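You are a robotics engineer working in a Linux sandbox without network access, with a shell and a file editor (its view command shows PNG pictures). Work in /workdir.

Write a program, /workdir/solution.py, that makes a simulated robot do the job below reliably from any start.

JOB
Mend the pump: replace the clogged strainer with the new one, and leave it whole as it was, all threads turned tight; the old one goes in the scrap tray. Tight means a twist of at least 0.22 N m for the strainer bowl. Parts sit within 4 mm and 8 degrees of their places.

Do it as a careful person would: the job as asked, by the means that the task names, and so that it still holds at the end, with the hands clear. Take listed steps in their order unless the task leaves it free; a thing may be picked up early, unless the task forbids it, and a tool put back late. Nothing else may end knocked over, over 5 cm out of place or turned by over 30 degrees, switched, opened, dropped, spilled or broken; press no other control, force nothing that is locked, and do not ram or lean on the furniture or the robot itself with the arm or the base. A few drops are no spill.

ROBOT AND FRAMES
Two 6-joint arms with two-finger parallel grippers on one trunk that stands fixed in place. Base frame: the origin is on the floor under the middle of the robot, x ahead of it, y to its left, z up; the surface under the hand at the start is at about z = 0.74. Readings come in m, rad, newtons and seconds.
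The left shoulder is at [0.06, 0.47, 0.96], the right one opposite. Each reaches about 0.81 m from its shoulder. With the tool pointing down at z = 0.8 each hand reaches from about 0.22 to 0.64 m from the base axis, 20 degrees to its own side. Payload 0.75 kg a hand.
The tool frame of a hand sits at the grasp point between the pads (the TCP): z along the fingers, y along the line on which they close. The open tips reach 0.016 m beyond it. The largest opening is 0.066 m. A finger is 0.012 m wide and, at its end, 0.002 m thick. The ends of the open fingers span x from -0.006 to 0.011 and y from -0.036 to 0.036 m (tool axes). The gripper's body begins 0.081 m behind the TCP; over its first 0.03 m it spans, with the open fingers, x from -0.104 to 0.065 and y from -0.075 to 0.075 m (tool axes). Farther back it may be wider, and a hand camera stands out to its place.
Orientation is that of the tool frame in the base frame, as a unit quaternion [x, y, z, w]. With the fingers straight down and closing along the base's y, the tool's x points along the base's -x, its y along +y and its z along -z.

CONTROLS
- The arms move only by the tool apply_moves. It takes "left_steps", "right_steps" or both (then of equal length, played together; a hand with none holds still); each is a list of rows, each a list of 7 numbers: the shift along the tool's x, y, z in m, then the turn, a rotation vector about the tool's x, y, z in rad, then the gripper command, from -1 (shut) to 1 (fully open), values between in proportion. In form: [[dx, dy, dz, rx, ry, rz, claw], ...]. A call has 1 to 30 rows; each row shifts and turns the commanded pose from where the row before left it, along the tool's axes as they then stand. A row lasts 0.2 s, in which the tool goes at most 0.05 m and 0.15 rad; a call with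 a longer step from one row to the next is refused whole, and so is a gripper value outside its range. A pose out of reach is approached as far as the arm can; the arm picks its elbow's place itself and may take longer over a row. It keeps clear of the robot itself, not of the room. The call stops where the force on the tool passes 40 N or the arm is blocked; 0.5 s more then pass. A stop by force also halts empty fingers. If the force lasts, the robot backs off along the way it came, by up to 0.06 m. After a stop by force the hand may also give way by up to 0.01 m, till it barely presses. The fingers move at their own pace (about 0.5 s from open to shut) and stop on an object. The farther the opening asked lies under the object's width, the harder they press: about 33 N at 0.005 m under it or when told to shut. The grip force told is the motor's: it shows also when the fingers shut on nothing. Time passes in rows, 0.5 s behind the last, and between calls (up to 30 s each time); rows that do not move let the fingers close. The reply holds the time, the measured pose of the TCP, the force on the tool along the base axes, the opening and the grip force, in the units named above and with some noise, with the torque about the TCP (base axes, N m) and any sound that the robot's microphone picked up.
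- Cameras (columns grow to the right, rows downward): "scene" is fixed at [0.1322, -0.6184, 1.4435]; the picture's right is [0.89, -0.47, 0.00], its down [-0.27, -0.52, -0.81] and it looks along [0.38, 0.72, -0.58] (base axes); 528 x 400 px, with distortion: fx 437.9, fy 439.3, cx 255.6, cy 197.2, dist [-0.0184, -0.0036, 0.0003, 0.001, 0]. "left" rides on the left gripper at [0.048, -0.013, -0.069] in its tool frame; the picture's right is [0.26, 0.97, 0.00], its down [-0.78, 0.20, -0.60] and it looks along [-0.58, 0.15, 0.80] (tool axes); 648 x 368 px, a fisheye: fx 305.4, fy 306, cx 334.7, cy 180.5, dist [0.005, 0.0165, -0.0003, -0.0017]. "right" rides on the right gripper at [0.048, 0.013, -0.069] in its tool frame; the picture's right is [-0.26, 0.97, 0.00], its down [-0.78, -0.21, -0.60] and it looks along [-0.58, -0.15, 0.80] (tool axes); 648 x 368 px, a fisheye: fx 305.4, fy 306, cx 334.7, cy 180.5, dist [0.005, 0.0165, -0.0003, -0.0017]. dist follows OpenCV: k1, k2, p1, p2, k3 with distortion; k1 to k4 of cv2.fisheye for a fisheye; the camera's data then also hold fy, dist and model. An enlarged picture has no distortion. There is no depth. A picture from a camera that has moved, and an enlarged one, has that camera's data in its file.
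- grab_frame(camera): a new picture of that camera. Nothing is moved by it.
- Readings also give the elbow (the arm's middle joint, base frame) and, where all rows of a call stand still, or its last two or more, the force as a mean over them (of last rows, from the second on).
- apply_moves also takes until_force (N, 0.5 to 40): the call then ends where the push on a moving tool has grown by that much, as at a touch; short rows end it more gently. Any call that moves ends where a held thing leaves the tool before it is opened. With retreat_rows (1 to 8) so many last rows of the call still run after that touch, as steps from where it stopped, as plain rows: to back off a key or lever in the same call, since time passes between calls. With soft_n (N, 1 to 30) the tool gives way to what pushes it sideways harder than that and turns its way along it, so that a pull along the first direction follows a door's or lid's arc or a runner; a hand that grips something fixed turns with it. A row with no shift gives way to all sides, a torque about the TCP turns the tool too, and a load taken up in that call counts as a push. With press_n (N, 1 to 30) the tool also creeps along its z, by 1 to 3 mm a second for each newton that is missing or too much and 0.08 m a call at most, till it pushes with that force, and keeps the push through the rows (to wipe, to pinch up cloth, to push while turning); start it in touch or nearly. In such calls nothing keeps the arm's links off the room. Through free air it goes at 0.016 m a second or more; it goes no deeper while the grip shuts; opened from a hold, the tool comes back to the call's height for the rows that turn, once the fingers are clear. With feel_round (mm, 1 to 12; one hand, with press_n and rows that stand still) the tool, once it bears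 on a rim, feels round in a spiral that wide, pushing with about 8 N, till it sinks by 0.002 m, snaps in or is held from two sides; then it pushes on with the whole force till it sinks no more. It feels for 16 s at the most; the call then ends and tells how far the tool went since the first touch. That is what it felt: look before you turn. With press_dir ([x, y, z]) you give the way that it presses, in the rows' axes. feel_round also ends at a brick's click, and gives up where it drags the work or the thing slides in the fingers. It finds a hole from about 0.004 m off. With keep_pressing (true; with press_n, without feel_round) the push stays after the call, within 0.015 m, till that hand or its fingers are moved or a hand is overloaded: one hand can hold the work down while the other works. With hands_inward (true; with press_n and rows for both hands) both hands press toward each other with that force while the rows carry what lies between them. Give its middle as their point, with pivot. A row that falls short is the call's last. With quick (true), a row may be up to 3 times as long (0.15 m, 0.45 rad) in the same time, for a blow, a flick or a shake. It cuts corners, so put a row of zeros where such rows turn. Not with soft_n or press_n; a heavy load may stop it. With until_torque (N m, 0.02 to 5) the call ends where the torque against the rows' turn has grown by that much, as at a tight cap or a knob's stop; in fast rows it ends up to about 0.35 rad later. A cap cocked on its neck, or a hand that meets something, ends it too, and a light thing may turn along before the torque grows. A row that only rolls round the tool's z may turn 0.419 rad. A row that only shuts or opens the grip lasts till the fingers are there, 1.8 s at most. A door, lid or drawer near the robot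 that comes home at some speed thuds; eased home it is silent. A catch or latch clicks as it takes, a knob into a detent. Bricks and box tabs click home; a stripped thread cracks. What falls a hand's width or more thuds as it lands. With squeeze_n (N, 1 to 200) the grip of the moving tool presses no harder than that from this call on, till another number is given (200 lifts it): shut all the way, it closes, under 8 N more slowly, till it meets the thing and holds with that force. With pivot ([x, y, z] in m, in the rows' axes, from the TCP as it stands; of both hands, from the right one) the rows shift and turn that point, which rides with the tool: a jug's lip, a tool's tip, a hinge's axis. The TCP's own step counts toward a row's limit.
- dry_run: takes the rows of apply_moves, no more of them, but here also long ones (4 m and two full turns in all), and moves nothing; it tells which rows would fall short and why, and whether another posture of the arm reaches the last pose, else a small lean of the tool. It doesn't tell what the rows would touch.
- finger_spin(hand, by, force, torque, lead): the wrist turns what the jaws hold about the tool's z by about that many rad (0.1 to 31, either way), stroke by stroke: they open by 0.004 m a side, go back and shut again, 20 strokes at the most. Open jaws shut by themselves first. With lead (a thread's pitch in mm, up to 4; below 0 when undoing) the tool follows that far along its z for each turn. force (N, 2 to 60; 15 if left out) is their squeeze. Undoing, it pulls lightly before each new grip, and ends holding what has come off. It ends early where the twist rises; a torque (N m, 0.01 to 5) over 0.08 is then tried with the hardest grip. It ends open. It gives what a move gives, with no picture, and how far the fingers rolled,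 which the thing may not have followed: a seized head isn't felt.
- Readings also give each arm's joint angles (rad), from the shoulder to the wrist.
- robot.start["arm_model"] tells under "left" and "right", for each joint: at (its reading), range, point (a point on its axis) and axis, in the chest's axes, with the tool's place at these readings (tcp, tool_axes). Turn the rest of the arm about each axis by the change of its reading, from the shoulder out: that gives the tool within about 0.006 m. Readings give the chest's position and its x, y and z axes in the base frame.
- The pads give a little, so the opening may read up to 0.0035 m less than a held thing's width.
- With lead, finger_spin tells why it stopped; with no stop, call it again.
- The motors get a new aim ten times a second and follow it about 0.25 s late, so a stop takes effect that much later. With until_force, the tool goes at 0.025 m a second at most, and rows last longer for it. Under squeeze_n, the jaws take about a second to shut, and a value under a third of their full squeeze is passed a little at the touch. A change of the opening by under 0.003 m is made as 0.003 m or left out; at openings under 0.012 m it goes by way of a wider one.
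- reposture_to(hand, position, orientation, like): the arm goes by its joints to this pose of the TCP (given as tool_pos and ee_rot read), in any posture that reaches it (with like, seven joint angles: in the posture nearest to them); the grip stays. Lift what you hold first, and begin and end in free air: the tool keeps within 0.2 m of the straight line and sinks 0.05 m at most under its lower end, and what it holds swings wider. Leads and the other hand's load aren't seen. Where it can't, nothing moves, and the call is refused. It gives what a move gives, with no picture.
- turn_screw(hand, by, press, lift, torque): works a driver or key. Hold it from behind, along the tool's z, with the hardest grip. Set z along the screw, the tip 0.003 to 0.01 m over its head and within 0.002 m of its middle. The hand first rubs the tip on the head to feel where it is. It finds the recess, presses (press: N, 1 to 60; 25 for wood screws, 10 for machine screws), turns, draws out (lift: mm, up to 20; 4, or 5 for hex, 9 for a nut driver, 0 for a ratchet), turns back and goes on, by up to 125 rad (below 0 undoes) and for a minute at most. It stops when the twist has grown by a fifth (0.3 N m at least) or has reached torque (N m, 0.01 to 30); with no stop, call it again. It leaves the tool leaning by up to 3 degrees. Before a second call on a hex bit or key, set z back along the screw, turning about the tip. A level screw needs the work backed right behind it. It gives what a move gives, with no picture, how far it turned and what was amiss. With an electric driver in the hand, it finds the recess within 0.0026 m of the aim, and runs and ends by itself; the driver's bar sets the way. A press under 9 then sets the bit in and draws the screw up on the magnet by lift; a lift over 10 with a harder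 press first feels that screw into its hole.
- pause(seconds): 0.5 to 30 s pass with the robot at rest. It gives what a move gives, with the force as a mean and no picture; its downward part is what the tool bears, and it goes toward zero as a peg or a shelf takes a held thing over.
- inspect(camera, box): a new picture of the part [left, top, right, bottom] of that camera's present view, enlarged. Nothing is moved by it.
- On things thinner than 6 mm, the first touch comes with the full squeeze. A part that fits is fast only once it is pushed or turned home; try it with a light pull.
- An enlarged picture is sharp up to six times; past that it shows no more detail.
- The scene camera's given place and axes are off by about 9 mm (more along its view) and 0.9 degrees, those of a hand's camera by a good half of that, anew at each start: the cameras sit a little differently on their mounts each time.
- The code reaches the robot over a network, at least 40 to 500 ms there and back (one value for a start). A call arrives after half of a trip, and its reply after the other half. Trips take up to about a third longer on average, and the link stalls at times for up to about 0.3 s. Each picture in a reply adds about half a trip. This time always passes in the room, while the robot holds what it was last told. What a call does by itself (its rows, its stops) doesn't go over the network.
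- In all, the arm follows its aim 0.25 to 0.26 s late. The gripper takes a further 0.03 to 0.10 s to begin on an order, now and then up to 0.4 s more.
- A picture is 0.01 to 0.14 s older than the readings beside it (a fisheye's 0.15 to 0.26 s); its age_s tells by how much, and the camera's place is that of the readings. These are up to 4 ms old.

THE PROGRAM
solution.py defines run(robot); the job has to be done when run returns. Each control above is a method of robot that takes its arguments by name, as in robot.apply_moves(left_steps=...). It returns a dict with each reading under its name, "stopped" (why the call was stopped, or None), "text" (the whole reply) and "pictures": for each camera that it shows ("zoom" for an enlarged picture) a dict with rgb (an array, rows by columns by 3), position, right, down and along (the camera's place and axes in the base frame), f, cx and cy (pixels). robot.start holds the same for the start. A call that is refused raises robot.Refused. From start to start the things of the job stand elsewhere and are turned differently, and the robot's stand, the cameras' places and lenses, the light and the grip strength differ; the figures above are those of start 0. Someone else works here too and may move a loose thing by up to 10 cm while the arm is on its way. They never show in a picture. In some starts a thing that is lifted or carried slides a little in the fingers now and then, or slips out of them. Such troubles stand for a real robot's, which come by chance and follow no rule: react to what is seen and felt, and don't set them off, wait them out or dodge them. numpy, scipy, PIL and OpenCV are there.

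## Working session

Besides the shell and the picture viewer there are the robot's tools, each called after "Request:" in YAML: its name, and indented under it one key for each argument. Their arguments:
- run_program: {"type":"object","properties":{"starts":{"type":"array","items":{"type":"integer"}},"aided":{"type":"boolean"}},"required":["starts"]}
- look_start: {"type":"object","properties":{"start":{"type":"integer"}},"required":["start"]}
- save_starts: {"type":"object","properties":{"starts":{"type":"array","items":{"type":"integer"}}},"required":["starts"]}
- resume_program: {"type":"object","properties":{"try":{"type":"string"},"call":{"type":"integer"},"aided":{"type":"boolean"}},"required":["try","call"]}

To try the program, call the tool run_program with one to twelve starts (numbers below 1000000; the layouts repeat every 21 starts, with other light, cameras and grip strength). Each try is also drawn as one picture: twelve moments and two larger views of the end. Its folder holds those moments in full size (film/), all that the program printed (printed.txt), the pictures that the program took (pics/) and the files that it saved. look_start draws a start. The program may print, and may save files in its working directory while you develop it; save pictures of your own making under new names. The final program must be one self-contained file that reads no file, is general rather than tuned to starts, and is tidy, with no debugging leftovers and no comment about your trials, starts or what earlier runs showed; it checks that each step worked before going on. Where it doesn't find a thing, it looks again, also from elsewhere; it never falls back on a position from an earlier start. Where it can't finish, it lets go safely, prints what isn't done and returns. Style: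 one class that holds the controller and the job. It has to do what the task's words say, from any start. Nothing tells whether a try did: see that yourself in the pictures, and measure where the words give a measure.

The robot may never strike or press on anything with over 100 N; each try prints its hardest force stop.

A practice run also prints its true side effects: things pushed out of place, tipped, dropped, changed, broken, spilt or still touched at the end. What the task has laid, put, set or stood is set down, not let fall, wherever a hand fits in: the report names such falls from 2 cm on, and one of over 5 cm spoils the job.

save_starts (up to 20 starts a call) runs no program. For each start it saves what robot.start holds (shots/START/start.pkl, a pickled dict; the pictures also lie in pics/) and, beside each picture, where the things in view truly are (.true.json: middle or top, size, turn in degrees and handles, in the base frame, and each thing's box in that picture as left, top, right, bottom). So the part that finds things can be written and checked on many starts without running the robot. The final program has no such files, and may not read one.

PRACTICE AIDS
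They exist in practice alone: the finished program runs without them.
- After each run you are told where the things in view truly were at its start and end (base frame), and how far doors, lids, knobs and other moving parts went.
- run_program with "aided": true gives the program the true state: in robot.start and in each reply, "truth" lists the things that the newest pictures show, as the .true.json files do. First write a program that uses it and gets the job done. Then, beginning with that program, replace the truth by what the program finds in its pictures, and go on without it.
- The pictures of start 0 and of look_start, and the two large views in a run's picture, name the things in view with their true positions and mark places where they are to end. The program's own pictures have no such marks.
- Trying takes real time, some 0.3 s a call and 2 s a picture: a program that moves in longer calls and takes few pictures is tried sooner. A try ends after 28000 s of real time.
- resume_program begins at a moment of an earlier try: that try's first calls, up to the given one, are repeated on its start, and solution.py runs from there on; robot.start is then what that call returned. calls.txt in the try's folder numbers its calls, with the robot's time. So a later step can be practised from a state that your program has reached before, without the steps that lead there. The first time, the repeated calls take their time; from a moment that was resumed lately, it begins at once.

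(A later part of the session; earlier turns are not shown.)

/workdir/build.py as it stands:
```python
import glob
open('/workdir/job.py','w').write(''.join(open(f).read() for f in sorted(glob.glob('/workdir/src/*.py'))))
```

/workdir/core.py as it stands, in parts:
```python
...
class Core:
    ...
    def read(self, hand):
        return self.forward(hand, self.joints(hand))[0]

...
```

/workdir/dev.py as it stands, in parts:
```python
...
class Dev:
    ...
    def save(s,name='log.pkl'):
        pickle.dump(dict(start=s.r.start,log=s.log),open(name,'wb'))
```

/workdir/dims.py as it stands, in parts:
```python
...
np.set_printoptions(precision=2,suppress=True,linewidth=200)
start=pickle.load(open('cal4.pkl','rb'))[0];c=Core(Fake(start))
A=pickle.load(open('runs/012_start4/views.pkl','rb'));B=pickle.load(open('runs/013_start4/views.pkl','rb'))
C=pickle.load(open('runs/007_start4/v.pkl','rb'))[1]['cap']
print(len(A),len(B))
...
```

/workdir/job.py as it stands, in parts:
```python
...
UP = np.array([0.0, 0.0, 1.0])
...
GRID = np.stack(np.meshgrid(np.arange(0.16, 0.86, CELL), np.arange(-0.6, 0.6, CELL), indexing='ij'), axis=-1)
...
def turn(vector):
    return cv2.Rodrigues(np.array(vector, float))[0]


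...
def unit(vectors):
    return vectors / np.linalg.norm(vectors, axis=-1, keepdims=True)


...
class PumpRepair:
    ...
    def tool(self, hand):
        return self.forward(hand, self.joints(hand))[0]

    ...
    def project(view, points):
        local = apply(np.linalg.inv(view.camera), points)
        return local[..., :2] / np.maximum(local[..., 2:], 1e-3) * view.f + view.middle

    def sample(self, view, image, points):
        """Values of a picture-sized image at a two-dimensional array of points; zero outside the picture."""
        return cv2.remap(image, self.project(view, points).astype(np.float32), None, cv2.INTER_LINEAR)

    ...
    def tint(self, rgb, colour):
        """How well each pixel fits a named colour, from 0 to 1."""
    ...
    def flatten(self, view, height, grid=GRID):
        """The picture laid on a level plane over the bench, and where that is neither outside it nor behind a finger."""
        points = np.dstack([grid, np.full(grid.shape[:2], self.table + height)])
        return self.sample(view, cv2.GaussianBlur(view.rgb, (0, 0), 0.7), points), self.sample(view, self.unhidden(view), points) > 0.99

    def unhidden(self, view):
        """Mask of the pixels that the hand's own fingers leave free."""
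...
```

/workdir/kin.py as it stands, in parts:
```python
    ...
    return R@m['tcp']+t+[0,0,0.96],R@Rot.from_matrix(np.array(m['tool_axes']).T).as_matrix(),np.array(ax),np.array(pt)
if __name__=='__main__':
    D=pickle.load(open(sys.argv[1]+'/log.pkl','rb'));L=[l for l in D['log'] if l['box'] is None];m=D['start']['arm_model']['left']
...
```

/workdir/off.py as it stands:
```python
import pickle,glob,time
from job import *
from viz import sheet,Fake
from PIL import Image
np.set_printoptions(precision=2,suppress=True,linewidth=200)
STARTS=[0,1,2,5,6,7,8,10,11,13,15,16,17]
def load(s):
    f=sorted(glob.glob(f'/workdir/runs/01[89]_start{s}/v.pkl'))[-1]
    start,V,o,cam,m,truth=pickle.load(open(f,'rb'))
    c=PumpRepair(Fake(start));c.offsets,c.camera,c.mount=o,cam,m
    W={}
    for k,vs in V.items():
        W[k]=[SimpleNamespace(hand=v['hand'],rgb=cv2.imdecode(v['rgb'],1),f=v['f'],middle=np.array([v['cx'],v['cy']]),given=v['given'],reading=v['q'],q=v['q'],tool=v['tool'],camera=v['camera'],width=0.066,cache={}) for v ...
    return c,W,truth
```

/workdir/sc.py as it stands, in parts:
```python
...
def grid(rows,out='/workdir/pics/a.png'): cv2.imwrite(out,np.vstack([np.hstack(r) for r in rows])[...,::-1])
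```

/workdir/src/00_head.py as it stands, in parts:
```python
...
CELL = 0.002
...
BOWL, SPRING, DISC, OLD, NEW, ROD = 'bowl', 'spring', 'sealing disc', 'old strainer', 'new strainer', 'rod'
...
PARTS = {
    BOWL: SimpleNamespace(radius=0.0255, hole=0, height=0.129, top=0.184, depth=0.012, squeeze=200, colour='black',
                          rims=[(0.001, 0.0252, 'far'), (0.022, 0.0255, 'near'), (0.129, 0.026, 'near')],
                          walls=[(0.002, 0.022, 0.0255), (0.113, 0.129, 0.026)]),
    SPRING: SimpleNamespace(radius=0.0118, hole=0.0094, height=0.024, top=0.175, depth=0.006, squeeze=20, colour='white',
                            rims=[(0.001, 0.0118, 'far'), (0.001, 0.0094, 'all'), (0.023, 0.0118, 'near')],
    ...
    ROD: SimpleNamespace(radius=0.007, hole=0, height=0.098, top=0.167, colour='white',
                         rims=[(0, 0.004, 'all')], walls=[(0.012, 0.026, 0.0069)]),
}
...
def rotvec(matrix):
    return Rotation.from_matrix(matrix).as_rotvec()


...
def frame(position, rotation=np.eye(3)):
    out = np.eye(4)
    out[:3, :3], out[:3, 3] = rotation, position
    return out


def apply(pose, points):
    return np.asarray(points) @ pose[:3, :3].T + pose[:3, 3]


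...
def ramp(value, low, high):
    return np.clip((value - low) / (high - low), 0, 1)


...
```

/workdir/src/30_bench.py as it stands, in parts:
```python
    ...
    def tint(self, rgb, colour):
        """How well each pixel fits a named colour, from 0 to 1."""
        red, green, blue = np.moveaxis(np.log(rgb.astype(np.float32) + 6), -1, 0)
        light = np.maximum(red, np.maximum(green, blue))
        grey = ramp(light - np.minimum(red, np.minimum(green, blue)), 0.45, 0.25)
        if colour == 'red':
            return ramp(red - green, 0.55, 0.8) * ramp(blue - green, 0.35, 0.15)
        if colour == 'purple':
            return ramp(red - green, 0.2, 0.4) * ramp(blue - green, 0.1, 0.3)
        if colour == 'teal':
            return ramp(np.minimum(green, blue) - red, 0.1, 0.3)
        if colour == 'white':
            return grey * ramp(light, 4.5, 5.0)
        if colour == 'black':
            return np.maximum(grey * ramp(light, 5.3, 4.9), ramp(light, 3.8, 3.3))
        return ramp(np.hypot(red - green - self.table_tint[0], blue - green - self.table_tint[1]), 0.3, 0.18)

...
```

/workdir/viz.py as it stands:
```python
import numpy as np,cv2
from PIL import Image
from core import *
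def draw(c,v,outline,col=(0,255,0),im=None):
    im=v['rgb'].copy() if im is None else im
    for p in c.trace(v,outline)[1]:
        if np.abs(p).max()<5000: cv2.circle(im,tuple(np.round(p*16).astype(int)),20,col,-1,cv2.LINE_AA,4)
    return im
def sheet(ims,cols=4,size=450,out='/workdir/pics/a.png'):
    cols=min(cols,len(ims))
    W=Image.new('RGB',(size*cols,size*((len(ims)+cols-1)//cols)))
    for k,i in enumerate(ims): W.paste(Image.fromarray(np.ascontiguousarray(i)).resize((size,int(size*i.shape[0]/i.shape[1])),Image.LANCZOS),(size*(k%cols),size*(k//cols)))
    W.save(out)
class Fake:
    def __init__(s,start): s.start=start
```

View /workdir/pics/a.png

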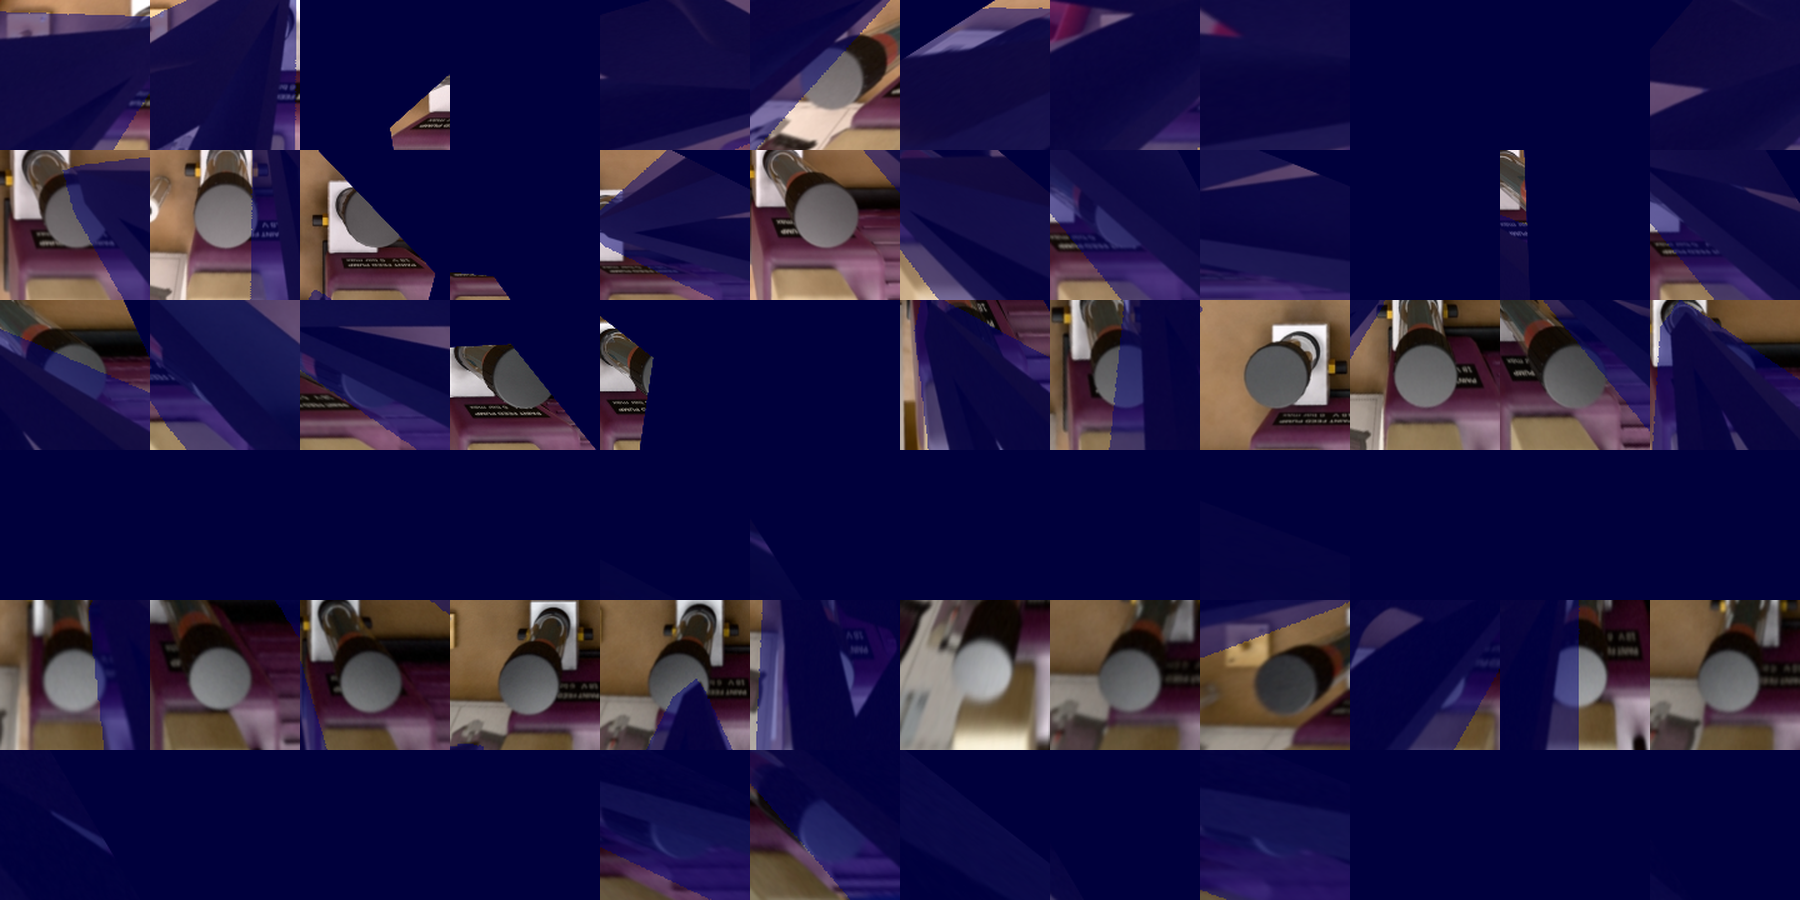

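```bash
cd /workdir && cat > t4.py <<'E'
from off import *
ims=[]
def share(c,V,colour,h):
    F=[c.flatten(v,h) for v in V]
    return sum(c.tint(im,colour)*m for im,m in F)/(sum(m*1.0 for im,m in F)+1)
for s in STARTS:
    c,W,t=load(s);V=W['left']+W['right']
    P=share(c,V,'purple',0.12)
    n,lab,st,_=cv2.connectedComponentsWithStats(cv2.morphologyEx((P>0.5).astype(np.uint8),cv2.MORPH_OPEN,np.ones((9,9))))
    k=1+st[1:,4].argmax();cells=GRID[lab==k]
    yaw=np.radians(t['strainer bowl']['yaw']+90);rod=np.array(t['strainer bowl']['centre'][:2])
    loc=(cells-rod)@turn(UP*yaw)[:2,:2]
    w,e=np.linalg.eigh(np.cov(loc.T))
    R=share(c,V,'red',0.015)
    n,lab,st,_=cv2.connectedComponentsWithStats((R>0.4).astype(np.uint8));k=1+st[1:,4].argmax()
    (cx,cy),sz,a=cv2.minAreaRect(GRID[lab==k].astype(np.float32))
    print(s,len(cells),loc.mean(0)*1e3,np.degrees(np.arctan(e[0,1]/e[1,1])).round(1),loc.min(0),loc.max(0),'tray',(np.array([cx,cy])-t['scrap tray']['centre'][:2])*1e3,np.array(sz)*1e3,round((a-t['scrap tray']['yaw']+45)%90-45,1))
    ims.append((np.dstack([R,P,P>0.5])*255).astype(np.uint8)[::-1,::-1])
W_=Image.new('RGB',(1800,1400))
for k,i in enumerate(ims[:12]): W_.paste(Image.fromarray(np.ascontiguousarray(i)),(600*(k%3),350*(k//3)))
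W_.resize((1200,933)).save('pics/a.png')
E
python3 t4.py
```

```text
0 3053 [ 69.42 134.17] 1.4 [0.03 0.03] [0.1  0.23] tray [-1.12 -0.81] [138.98 126.6 ] -0.7
1 4476 [ 77.56 131.75] 6.0 [ 0.02 -0.04] [0.14 0.24] tray [-2.87 -0.35] [118.4  140.55] -0.3
2 3204 [ 58.65 129.35] 2.2 [0.01 0.01] [0.09 0.24] tray [ 1.23 -0.85] [118.15 139.23] 0.7
5 2527 [ 59.76 134.48] -2.2 [0.02 0.01] [0.09 0.23] tray [4.92 0.51] [139.08 119.35] 0.5
6 3976 [ 85.75 131.46] 4.6 [ 0.04 -0.03] [0.14 0.24] tray [11.14 -0.81] [121.89 141.8 ] 0.7
7 3262 [ 90.34 139.7 ] 6.0 [0.05 0.01] [0.14 0.24] tray [5.2 0.4] [137.24 156.22] -0.6
8 3971 [ 70.89 122.76] -2.3 [ 0.02 -0.04] [0.12 0.24] tray [ 0.34 -0.42] [122.44 159.66] -0.3
10 2294 [ 71.27 147.97] 5.4 [0.03 0.06] [0.1  0.24] tray [ 6.36 -1.06] [127.69 149.3 ] 0.5
11 2742 [ 72.44 144.18] 2.1 [0.03 0.03] [0.1  0.24] tray [-6.01 -2.23] [142.3  118.75] -0.0
13 932 [ 66.82 111.21] 85.9 [0.03 0.08] [0.1  0.15] tray [3.27 3.84] [116.89 136.81] -0.6
15 3211 [ 68.16 130.52] 1.5 [0.02 0.01] [0.1  0.23] tray [3.88 1.05] [118.48 141.61] 0.1
16 4607 [ 80.15 132.42] 5.4 [ 0.02 -0.04] [0.14 0.24] tray [ 0.7 -0.2] [138.91 117.79] 0.3
17 2555 [ 77.84 133.28] -0.3 [ 0.04 -0.  ] [0.11 0.23] tray [11.42  1.8 ] [134.27 148.01] -0.3
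```

View /workdir/pics/a.png

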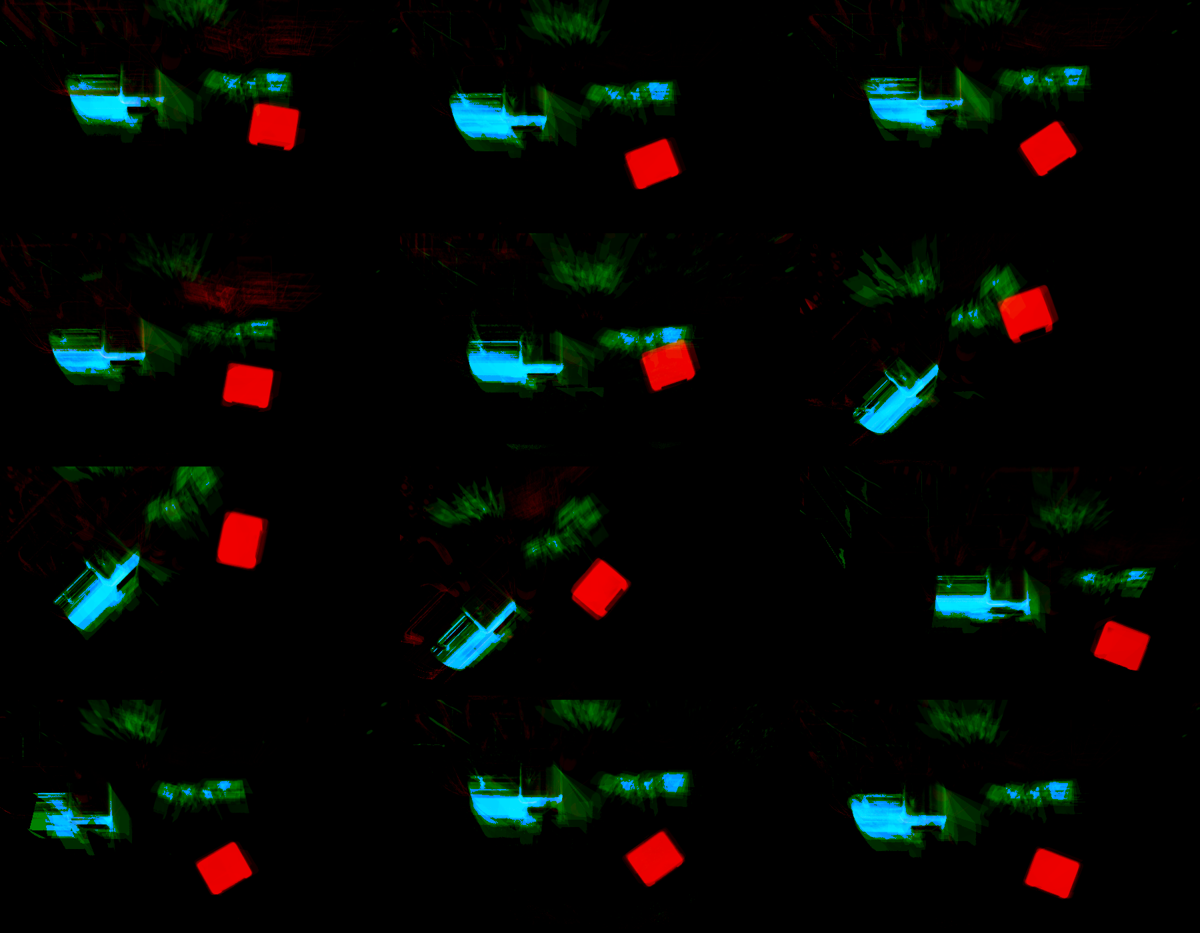

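```bash
cd /workdir && python3 - <<'E'
import re
p='src/30_bench.py';s=open(p).read()
s=s.replace("ramp(red - green, 0.2, 0.4) * ramp(blue - green, 0.1, 0.3)","ramp(red - green, 0.1, 0.3) * ramp(blue - green, 0.05, 0.2)")
s=s.replace("""        if colour == 'black':
            return np.maximum(grey * ramp(light, 5.3, 4.9), ramp(light, 3.8, 3.3))
""","""        if colour == 'grey':
            return np.maximum(grey, ramp(light, 3.8, 3.3))
""")
open(p,'w').write(s)
p='src/00_head.py';s=open(p).read()
s=s.replace("colour='black'","colour='grey'")
open(p,'w').write(s)
E
cat > src/31_map.py <<'E'
    def colour_share(self, views, colour, height, grid=GRID):
        flat = [self.flatten(view, height, grid) for view in views]
        return sum(self.tint(image, colour) * valid for image, valid in flat) / (sum(valid * 1.0 for _, valid in flat) + 0.5)

    def top_score(self, views, name, height, grid=GRID):
        """How well the pictures show the round top of a part at each cell of a level plane over the bench."""
        part, cell = PARTS[name], grid[1, 0, 0] - grid[0, 0, 0]
        span = np.arange(-int(part.radius / cell) - 2, int(part.radius / cell) + 3) * cell
        offset = span[:, None] + 1j * span
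        circle = sum(np.exp(-((abs(offset) - r) / cell) ** 2) / r for r in (part.radius, part.hole) if r)
        circle = circle * np.exp(2j * np.angle(offset)) / circle.sum()
        face = (abs(offset) > part.hole) & (abs(offset) < part.radius)
        total, seen = 0, 0
        for view in views:
            image, valid = self.flatten(view, height, grid)
            light = np.sqrt(image.astype(np.float32) + 10)
            slope = cv2.Sobel(light, -1, 0, 1) + 1j * cv2.Sobel(light, -1, 1, 0)
            edges = (slope ** 2).sum(2) / ((abs(slope) ** 2).sum(2) + 25)
            outline = cv2.filter2D(edges.real, -1, circle.real) + cv2.filter2D(edges.imag, -1, circle.imag)
            plain = self.tint(image, part.colour) * (1 - abs(edges) * (name == BOWL))
            score = np.sqrt(np.maximum(outline * cv2.filter2D(plain, -1, face / face.sum()), 0))
            valid = cv2.erode(valid.astype(np.uint8), face.astype(np.uint8))
            total, seen = total + valid * cv2.dilate(score, np.ones((3, 3))), seen + valid
        return cv2.GaussianBlur(total / (seen + 0.05 * len(views)), (0, 0), 0.7)

    def best_top(self, views, name, heights, grid=GRID):
        """The likeliest place of a part's top and its score."""
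        scores = np.array([self.top_score(views, name, height, grid) for height in heights])
        level, *cell = np.unravel_index(scores.argmax(), scores.shape)
        return np.r_[grid[tuple(cell)], self.table + heights[level]], scores.max()

    @staticmethod
    def on_map(values, points):
        """Values of a map of the bench under an array of points."""
        cells = np.clip(np.round((points[..., :2] - GRID[0, 0]) / CELL).astype(int), 0, np.array(values.shape) - 1)
        return values[cells[..., 0], cells[..., 1]]

    def top_view(self, views):
        """The bench from straight above, as most pictures show it."""
        images, valid = (np.array(column) for column in zip(*[self.flatten(view, 0) for view in views]))
        ordered = np.sort(np.where(valid[..., None], images, 255), axis=0)
        return np.take_along_axis(ordered, (valid.sum(0) // 2).clip(0, len(views) - 1)[None, ..., None], axis=0)[0]

    def pump_guesses(self, views, image):
        """Poses of the pump, best first: a round cap with the purple body behind it, squared to the edge of the base."""
        caps, purple = self.top_score(views, BOWL, PARTS[BOWL].top), self.colour_share(views, 'purple', 0.08)
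        peaks = np.where(caps == cv2.dilate(caps, np.ones((25, 25))), caps, 0)
        body = [(x, y, 0) for x in np.arange(0.06, 0.13, 0.01) for y in np.arange(-0.03, 0.24, 0.01)]
        base = [(x, y, 0) for x in np.arange(0.03, 0.11, CELL) for y in np.arange(0.07, 0.24, CELL)]
        light = cv2.GaussianBlur(image[..., 1].astype(np.float32), (0, 0), 1.5)
        edges = (cv2.Sobel(light, -1, 0, 1) + 1j * cv2.Sobel(light, -1, 1, 0)) ** 2
        guesses = []
        for cell in zip(*np.unravel_index(np.argsort(-peaks, axis=None)[:20], peaks.shape)):
            poses = [frame([*GRID[cell], self.table], turn(UP * yaw)) for yaw in np.arange(-1.6, 1.6, 0.03)]
            shares = [self.on_map(purple, apply(pose, body)).mean() for pose in poses]
            pose = poses[np.argmax(shares)]
            skew = np.angle(self.on_map(edges, apply(pose, base)).sum() * complex(pose[0, 0], -pose[1, 0]) ** 2) / 2
            guesses.append((max(shares) * caps[cell], pose @ frame(np.zeros(3), turn(UP * np.clip(skew, -0.25, 0.25)))))
        return sorted(guesses, key=lambda guess: -guess[0])

E
cat > t2.py <<'E'
from off import *
ims=[]
for s in STARTS:
    c,W,t=load(s);V=W['left']+W['right']
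    t0=time.time();out=[s]
    im=c.top_view(V)
    G=c.pump_guesses(V,im)
    for sc,p in G[:2]: out+=[round(sc,2),(p[:2,3]-t['strainer bowl']['centre'][:2])*1e3,round(np.degrees(rotvec(p[:3,:3])[2])-t['strainer bowl']['yaw']-90,1),'|']
    print(*out,round(time.time()-t0,1))
E
python3 build.py; python3 t2.py
```

```text
0 0.47 [6. 0.] -1.5 | 0.25 [96. 10.] 10.9 | 2.2
1 0.45 [-2. -2.] -2.0 | 0.26 [90. -6.] 10.9 | 2.1
2 0.46 [-4.  0.] -0.4 | 0.2 [ 90. -12.] 12.6 | 2.1
5 0.43 [-6.  0.] -1.8 | 0.2 [86. -4.] 10.9 | 2.2
6 0.49 [4. 0.] -1.8 | 0.25 [102.   0.] 9.2 | 2.2
7 0.46 [8. 2.] -0.4 | 0.22 [70. 82.] 14.0 | 2.1
8 0.5 [-5.  0.] -1.3 | 0.25 [49. 80.] 15.7 | 2.0
10 0.42 [-2.  0.] -0.7 | 0.14 [72. 64.] 14.0 | 2.0
11 0.3 [-8. -4.] -2.0 | 0.21 [ 88. -14.] 10.9 | 2.0
13 0.31 [0. 0.] 1.3 | 0.14 [92. -4.] 14.3 | 2.1
15 0.37 [4. 0.] -1.4 | 0.24 [94.  2.] 10.9 | 2.1
16 0.45 [-2.  0.] -1.5 | 0.25 [90. -4.] 10.9 | 2.2
17 0.47 [6. 0.] -0.3 | 0.21 [62. 78.] 17.5 | 2.2
```

```bash
cd /workdir && cat > src/40_fit.py <<'E'
    # ---- outlines

    @staticmethod
    def outline(view, name, pose):
        """Points and tangents, in the part's own frame, of the edges that it shows to a camera."""
        eye = apply(np.linalg.inv(pose), view.camera[:3, 3])
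        facing, away = np.arctan2(eye[1], eye[0]), np.hypot(*eye[:2])
        points, tangents = [], []
        for depth, radius, arc in PARTS[name].rims:
            limit = np.arccos(min(radius / away, 0.8))
            low, high = {'all': (0, 2 * np.pi), 'near': (-limit, limit), 'far': (limit, 2 * np.pi - limit)}[arc]
            for angle in facing + np.arange(low + 0.05, high, 0.12):
                points.append((radius * np.cos(angle), radius * np.sin(angle), -depth))
                tangents.append((-np.sin(angle), np.cos(angle), 0))
        for first, last, radius in PARTS[name].walls:
            for angle in facing + np.array([-1, 1]) * np.arccos(min(radius / away, 0.95)):
                for depth in np.linspace(first, last, 12):
                    points.append((radius * np.cos(angle), radius * np.sin(angle), -depth))
                    tangents.append(UP)
        points, tangents = np.array(points), np.array(tangents)
        return points, tangents

    def trace(self, view, name, pose):
        """The outline's points that no finger hides, with their pixels and their normals in the picture."""
        points, tangents = self.outline(view, name, pose)
        shown = self.sample(view, self.unhidden(view), apply(pose, points)[None])[0] > 0.99
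        if shown.sum() < 20:
            shown[:] = True
        points, tangents = points[shown], tangents[shown]
        pixels = self.project(view, apply(pose, points))
        along = unit(self.project(view, apply(pose, points + 1e-4 * tangents)) - pixels)
        return points, pixels, along[:, ::-1] * [-1, 1]

    @staticmethod
    def edge_strength(view, pixels, normals, blur):
        """From 0 to 1: how clearly the picture has an edge across these normals at a two-dimensional array of pixels."""
        blur = round(max(blur, 1.0), 1)
        if blur not in view.cache:
            image = cv2.GaussianBlur(np.sqrt(view.rgb.astype(np.float32) + 10), (0, 0), blur)
            view.cache[blur] = [cv2.Sobel(image, -1, dx, 1 - dx, scale=2 * blur) for dx in (1, 0)]
        gx, gy = (cv2.remap(slope, pixels.astype(np.float32), None, cv2.INTER_LINEAR) for slope in view.cache[blur])
        across = np.linalg.norm(gx * normals[:, :1] + gy * normals[:, 1:], axis=-1)
        along = np.linalg.norm(gy * normals[:, :1] - gx * normals[:, 1:], axis=-1)
        strength = np.maximum(across - 1.5 * along, 0)
        return strength / (strength + 4)

    def face_colour(self, view, name, poses):
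        """The share of the part's own colour on its top face, for each of an array of poses."""
        part = PARTS[name]
        ring = [np.exp(1j * angle) * (part.hole + share * (part.face - part.hole)) for angle in np.arange(16) * np.pi / 8 for share in (0.3, 0.8)]
        points = np.c_[np.real(ring), np.imag(ring), np.zeros(32), np.ones(32)] @ poses[:, :3].transpose(0, 2, 1)
        shown = self.sample(view, self.unhidden(view), points)
        return (self.sample(view, self.tint(view.rgb, part.colour), points) * shown).sum(1) / (shown.sum(1) + 1)

    def fit(self, view, name, pose, reach, spread):
        """Fit a part to a picture: try shifts and tilts within `reach` in its own frame, then pull it onto the edges.

        Returns its pose and, as a measure of trust, the share of its outline that lies on edges times that of its colour."""
        scale = view.f / np.linalg.norm(pose[:3, 3] - view.camera[:3, 3])
        steps = [0.001, 0.001, 0.002, 0.015, 0.015]
        axes = [np.arange(-round(r / step), round(r / step) + 1) * step for r, step in zip(reach, steps)]
        changes = np.stack(np.meshgrid(*axes), axis=-1).reshape(-1, 5)
        poses = np.tile(np.eye(4), (len(changes), 1, 1))
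        poses[:, :3, 3], poses[:, :3, :3] = changes[:, :3], Rotation.from_rotvec(np.pad(changes[:, 3:], ((0, 0), (0, 1)))).as_matrix()
        poses = pose @ poses
        points, _, normals = self.trace(view, name, pose)
        pixels = self.project(view, np.c_[points, np.ones(len(points))] @ poses[:, :3].transpose(0, 2, 1))
        score = self.edge_strength(view, pixels, normals, 0.0005 * scale).mean(1) * (0.5 + self.face_colour(view, name, poses))
        x = changes[np.argmax(score * np.exp(-0.01 * ((changes / spread) ** 2).sum(1)))]

        def placed(change):
            return pose @ frame(change[:3], turn([*change[3:], 0]))

        def misses(change):
            return ((self.project(view, apply(placed(change), points)) - marks) * normals).sum(1) / scale

        offsets = np.linspace(-1, 1, 41)[:, None]
        for span in (0.001, 0.0007, 0.0005):
            points, pixels, normals = self.trace(view, name, placed(x))
            strength = self.edge_strength(view, pixels + offsets[..., None] * span * scale * normals, normals, 0.00018 * scale)
            strength[1:-1] *= (strength[1:-1] >= strength[2:]) & (strength[1:-1] >= strength[:-2])
            strength[[0, -1]] = 0
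            best = (strength * np.exp(-offsets ** 2)).argmax(0)
            marks, weight = pixels + offsets[best] * span * scale * normals, strength[best, np.arange(len(best))]
            for _ in range(3):
                trust = weight / (1 + (misses(x) / (0.4 * span)) ** 2) / 0.0006
                x = least_squares(lambda y: np.r_[misses(y) * trust, y / spread], x, x_scale=spread, max_nfev=3).x
        return placed(x), np.mean((weight > 0.2) & (np.abs(misses(x)) < 0.0003)), self.face_colour(view, name, placed(x)[None])[0]

E
sed -i 's/part.face - part.hole/part.radius - part.hole/' src/40_fit.py
cat > t5.py <<'E'
from off import *
start,_,o,cam,m=pickle.load(open('cal4.pkl','rb'));c=PumpRepair(Fake(start));c.offsets,c.camera,c.mount=o,cam,m
def conv(v,w): return SimpleNamespace(hand=v['hand'],rgb=v['rgb'],f=v['f'],middle=np.array([v['cx'],v['cy']]),tool=v['tool'],camera=v['camera'],width=w,cache={})
A=pickle.load(open('runs/012_start4/views.pkl','rb'));B=pickle.load(open('runs/013_start4/views.pkl','rb'))
C=pickle.load(open('runs/007_start4/v.pkl','rb'))[1]['cap']
def draw(c,v,name,pose):
    im=v.rgb.copy()
    for p in c.trace(v,name,pose)[1]:
        if np.abs(p).max()<5000: cv2.circle(im,tuple(np.round(p*16).astype(int)),28,(0,255,0),-1,cv2.LINE_AA,4)
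    return im
if __name__=='__main__':
    ims=[]
    for k,v in enumerate(A+B+C):
        im=v['rgb'].copy();cv2.putText(im,f"{k} {v['tool'][:3,3].round(3).tolist()}",(5,40),0,1.2,(0,255,0),3);ims.append(im)
    print(len(A),len(B),len(C));sheet(ims,8,225)
E
python3 build.py; python3 t5.py; python3 -c "
import pickle
s=pickle.load(open('/workdir/cal4.pkl','rb'))[0]
for h in ('left','right'): print(s['arm_model'][h]['range'],s['arm_model'][h]['point'],s['arm_model'][h]['at'])"
```

```text
10 17 5
[[-3.05433, 3.05433], [-1.81514, 1.22173], [0.0, 0.0], [0.03491, 3.10669], [-3.05433, 3.05433], [-1.8326, 2.19911], [-3.05433, 3.05433]] [[0.06, 0.47, -0.048], [0.06, 0.47, 0.0], [0.06, 0.47, 0.0], [0.1276, 0.388, 0.2868], [0.2546, 0.234, 0.2991], [0.3182, 0.157, 0.3052], [0.3174, 0.1581, 0.2005]] [0.88104, 0.15882, 0.0, 1.35054, -0.00052, 1.64427, 0.87947]
[[-3.05433, 3.05433], [-1.81514, 1.22173], [0.0, 0.0], [0.03491, 3.10669], [-3.05433, 3.05433], [-1.8326, 2.19911], [-3.05433, 3.05433]] [[0.06, -0.47, -0.0481], [0.06, -0.47, 0.0], [0.06, -0.47, 0.0], [0.1221, -0.3622, 0.2794], [0.2207, -0.191, 0.3109], [0.27, -0.1055, 0.3267], [0.2695, -0.1066, 0.222]] [1.04807, 0.22323, 0.0, 1.18909, -0.00105, 1.74149, 1.04528]
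```

View /workdir/pics/a.png

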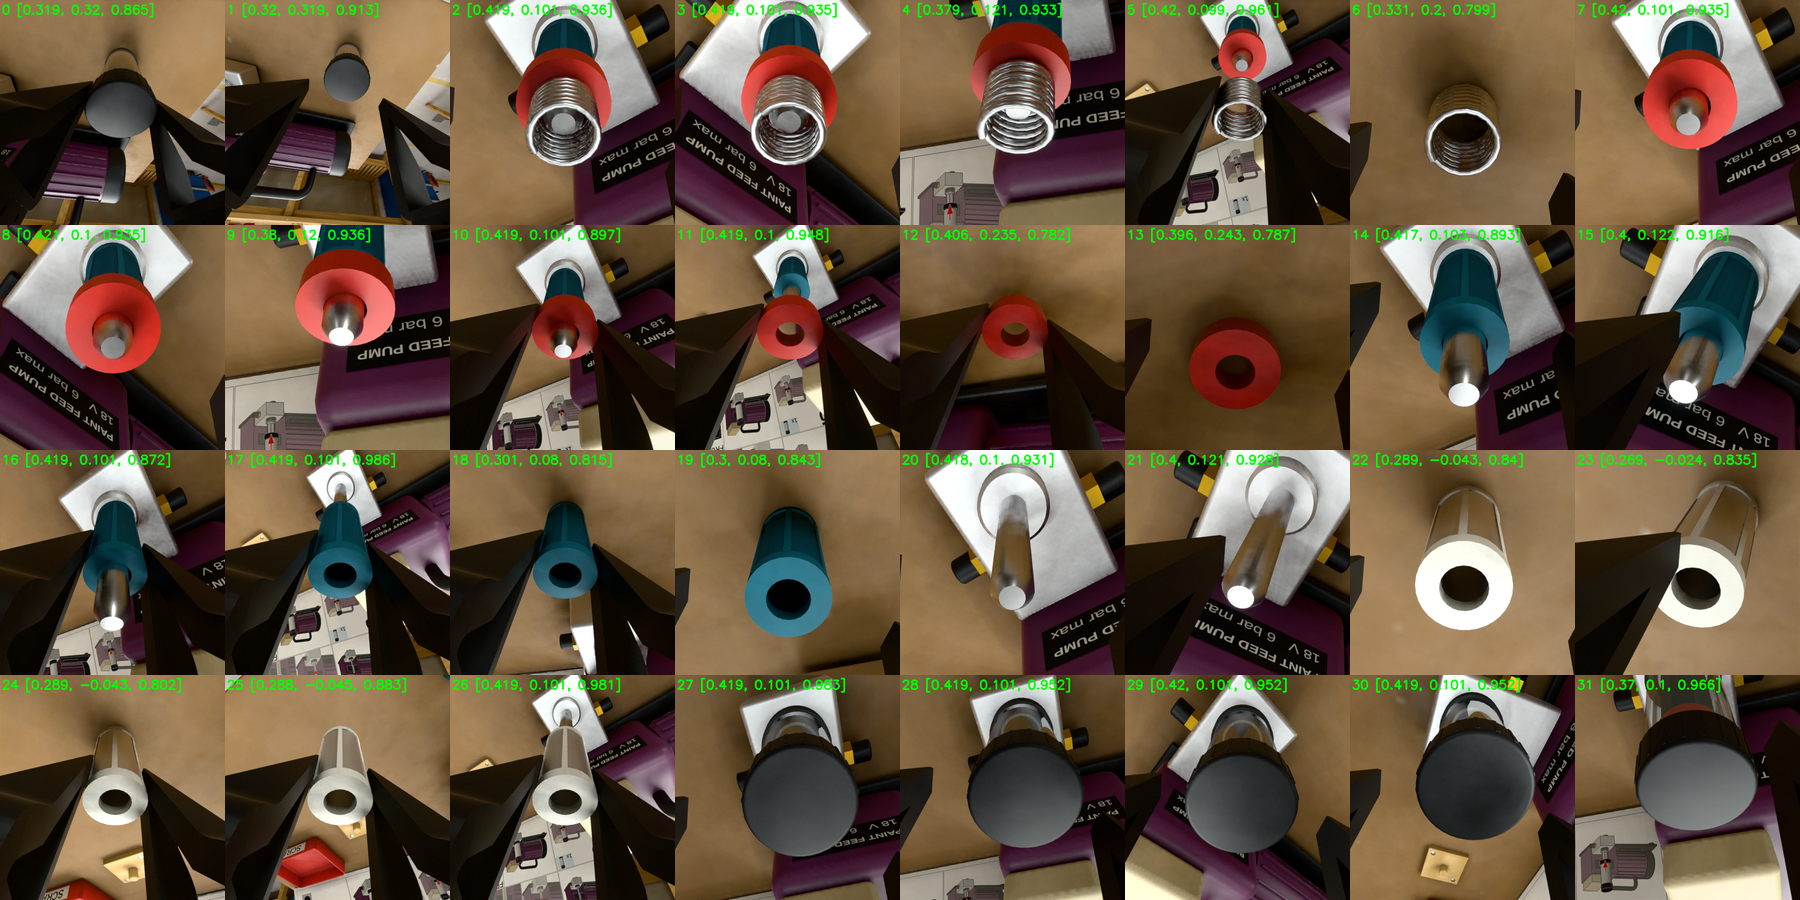

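```bash
cd /workdir && sed -i "s/rims=\[(0, 0.004, 'all')\], walls=\[(0.012, 0.026, 0.0069)\]/rims=[(0, 0.004, 'all'), (0.098, 0.019, 'near')], walls=[(0.012, 0.09, 0.0069)]/" src/00_head.py && python3 build.py && cat > t6.py <<'E'
from t5 import *
V=A+B+C
rod=[0.419,0.1007]
cases=[(0,BOWL,'h',.051),(1,BOWL,[.319,.32,.869]),(27,BOWL,rod+[.924]),(28,BOWL,rod+[.924]),(29,BOWL,rod+[.924]),(30,BOWL,rod+[.924]),(31,BOWL,rod+[.924]),
(2,SPRING,rod+[.915]),(3,SPRING,rod+[.915]),(4,SPRING,rod+[.915]),(5,SPRING,'h',.023),(6,SPRING,[.33,.2,.764]),(7,DISC,rod+[.891]),(9,DISC,rod+[.891]),(10,DISC,'h',.033),(11,DISC,'h',.033),(13,DISC,[.407,.236,.752]),
(14,OLD,rod+[.879]),(16,OLD,'h',.0285),(17,OLD,'h',.0285),(19,OLD,[.3,.08,.81]),(20,ROD,rod+[.907]),(21,ROD,rod+[.907]),(22,NEW,[.288,-.0445,.81]),(23,NEW,[.288,-.0445,.81]),(24,NEW,'h',.0285),(25,NEW,'h',.0285),(26,NEW,'h',.0285)]
ims=[];rng=np.random.default_rng(0)
for k,name,g,*w in cases:
    v=conv(V[k],w[0] if w else 0.066);R=[];t0=time.time()
    for i in range(5):
        if g=='h':
            p=v.tool@frame([0,0,-PARTS[name].depth],np.diag([1.,-1,-1]))@frame(rng.normal(size=3)*[.0015,.0003,.0015],turn([0,rng.normal()*.02,0]))
            f,q,col=c.fit(v,name,p,[.005,.001,.006,0,.09],np.array([.004,.001,.004,.01,.04]))
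            l=np.linalg.inv(v.tool)@f;R.append([*l[:3,3]*1e3,*np.degrees(l[:2,2]),q,col])
        else:
            p=frame(np.array(g)+rng.normal(size=3)*[.003,.003,.002])
            f,q,col=c.fit(v,name,p,[.01,.01,.006,0,0],np.array([.01,.01,.004,.002,.002]))
            R.append([*(f[:3,3]-g)*1e3,*np.degrees(f[:2,2]),q,col])
    R=np.array(R);print(k,name,'h' if g=='h' else '',np.median(R,0),'ptp',np.ptp(R,axis=0)[:5],round((time.time()-t0)/5,2))
    ims.append(draw(c,v,name,f))
sheet(ims,7,270)
E
python3 t6.py
```

```text
0 bowl h [  2.07   0.52 -11.64   2.52  -0.37   0.95   0.97] ptp [0.71 0.19 0.32 2.28 0.61] 0.06
1 bowl  [-0.97 -0.31  2.31 -0.02 -0.    0.83  0.97] ptp [0.09 0.02 0.12 0.   0.  ] 0.07
27 bowl  [ 4.92  4.01  1.53 -0.01 -0.01  0.79  0.97] ptp [0.05 0.2  0.16 0.01 0.05] 0.08
28 bowl  [ 4.92  3.76  1.4  -0.02 -0.02  0.76  0.97] ptp [1.05 0.46 1.34 0.01 0.02] 0.07
29 bowl  [ 4.22  3.45  2.33 -0.03 -0.01  0.64  0.97] ptp [0.23 0.32 0.42 0.01 0.02] 0.08
30 bowl  [ 4.45  4.63  2.66 -0.    0.    0.57  0.97] ptp [0.54 1.66 2.14 0.01 0.02] 0.08
31 bowl  [ 2.52  3.98  3.26 -0.   -0.    0.94  0.97] ptp [0.11 0.06 0.13 0.   0.  ] 0.06
2 spring  [ 0.94  0.17 -1.16  0.   -0.    0.8   0.72] ptp [1.11 0.34 2.89 0.   0.  ] 0.08
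3 spring  [ 1.32  0.48 -1.48 -0.    0.    0.87  0.72] ptp [0.88 0.46 1.77 0.   0.  ] 0.08
4 spring  [ 2.12 -0.1  -1.45  0.   -0.    0.8   0.79] ptp [0.07 0.02 0.06 0.   0.  ] 0.08
5 spring h [-1.25 -0.05 -4.22  0.54  0.01  0.51  0.62] ptp [1.64 1.05 1.69 2.35 0.04] 0.04
6 spring  [ 1.45  0.18 -1.38 -0.   -0.    0.77  0.67] ptp [0.32 0.74 1.14 0.   0.  ] 0.08
7 sealing disc  [ 1.07  0.21  0.58 -0.    0.    0.86  0.91] ptp [0.04 0.03 0.14 0.   0.  ] 0.1
9 sealing disc  [ 1.07  0.52  0.93 -0.01  0.    0.86  0.55] ptp [0.18 0.06 0.27 0.   0.  ] 0.1
10 sealing disc h [-0.39  0.83  5.45 -0.51 -0.01  0.78  0.73] ptp [0.19 0.12 0.48 1.28 0.03] 0.07
11 sealing disc h [-0.71  0.92  6.    0.66 -0.02  0.97  0.93] ptp [0.13 0.03 0.35 1.37 0.01] 0.07
13 sealing disc  [ 0.68  0.51  0.39 -0.    0.    1.    0.97] ptp [0.05 0.02 0.12 0.   0.  ] 0.09
14 old strainer  [ 1.32 -0.34  0.43 -0.    0.02  0.72  0.73] ptp [0.02 0.02 0.09 0.   0.  ] 0.09
16 old strainer h [-0.15  0.79 -8.05  0.07 -0.06  0.61  0.59] ptp [0.39 0.28 0.53 0.24 0.19] 0.07
17 old strainer h [-0.3   0.99 -7.99  0.25  0.04  0.96  0.96] ptp [0.02 0.01 0.02 0.03 0.01] 0.07
19 old strainer  [ 1.79  0.13  0.77 -0.01  0.02  1.    0.97] ptp [0.03 0.01 0.07 0.   0.  ] 0.09
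20 rod  [ 0.64 -0.03 -0.77  0.    0.    0.92  0.59] ptp [3.29 2.14 6.63 0.03 0.02] 0.06
21 rod  [ 3.79  0.16 -5.46 -0.02  0.    0.62  0.55] ptp [4.88 0.54 6.76 0.03 0.02] 0.07
22 new strainer  [ 0.36  0.29  1.04 -0.01  0.    0.97  0.97] ptp [0.03 0.02 0.09 0.   0.  ] 0.09
23 new strainer  [0.07 0.38 1.2  0.   0.02 0.96 0.92] ptp [0.05 0.01 0.08 0.   0.  ] 0.07
24 new strainer h [-0.79  1.08 -8.71  0.85  0.01  0.93  0.96] ptp [0.93 0.12 1.17 1.65 0.15] 0.06
25 new strainer h [-0.31  1.   -9.31 -0.16  0.29  1.    0.96] ptp [0.13 0.04 0.14 0.12 0.01] 0.07
26 new strainer h [-0.38  1.02 -9.22 -0.24  0.24  0.95  0.96] ptp [0.65 0.09 0.81 1.15 0.35] 0.07
```

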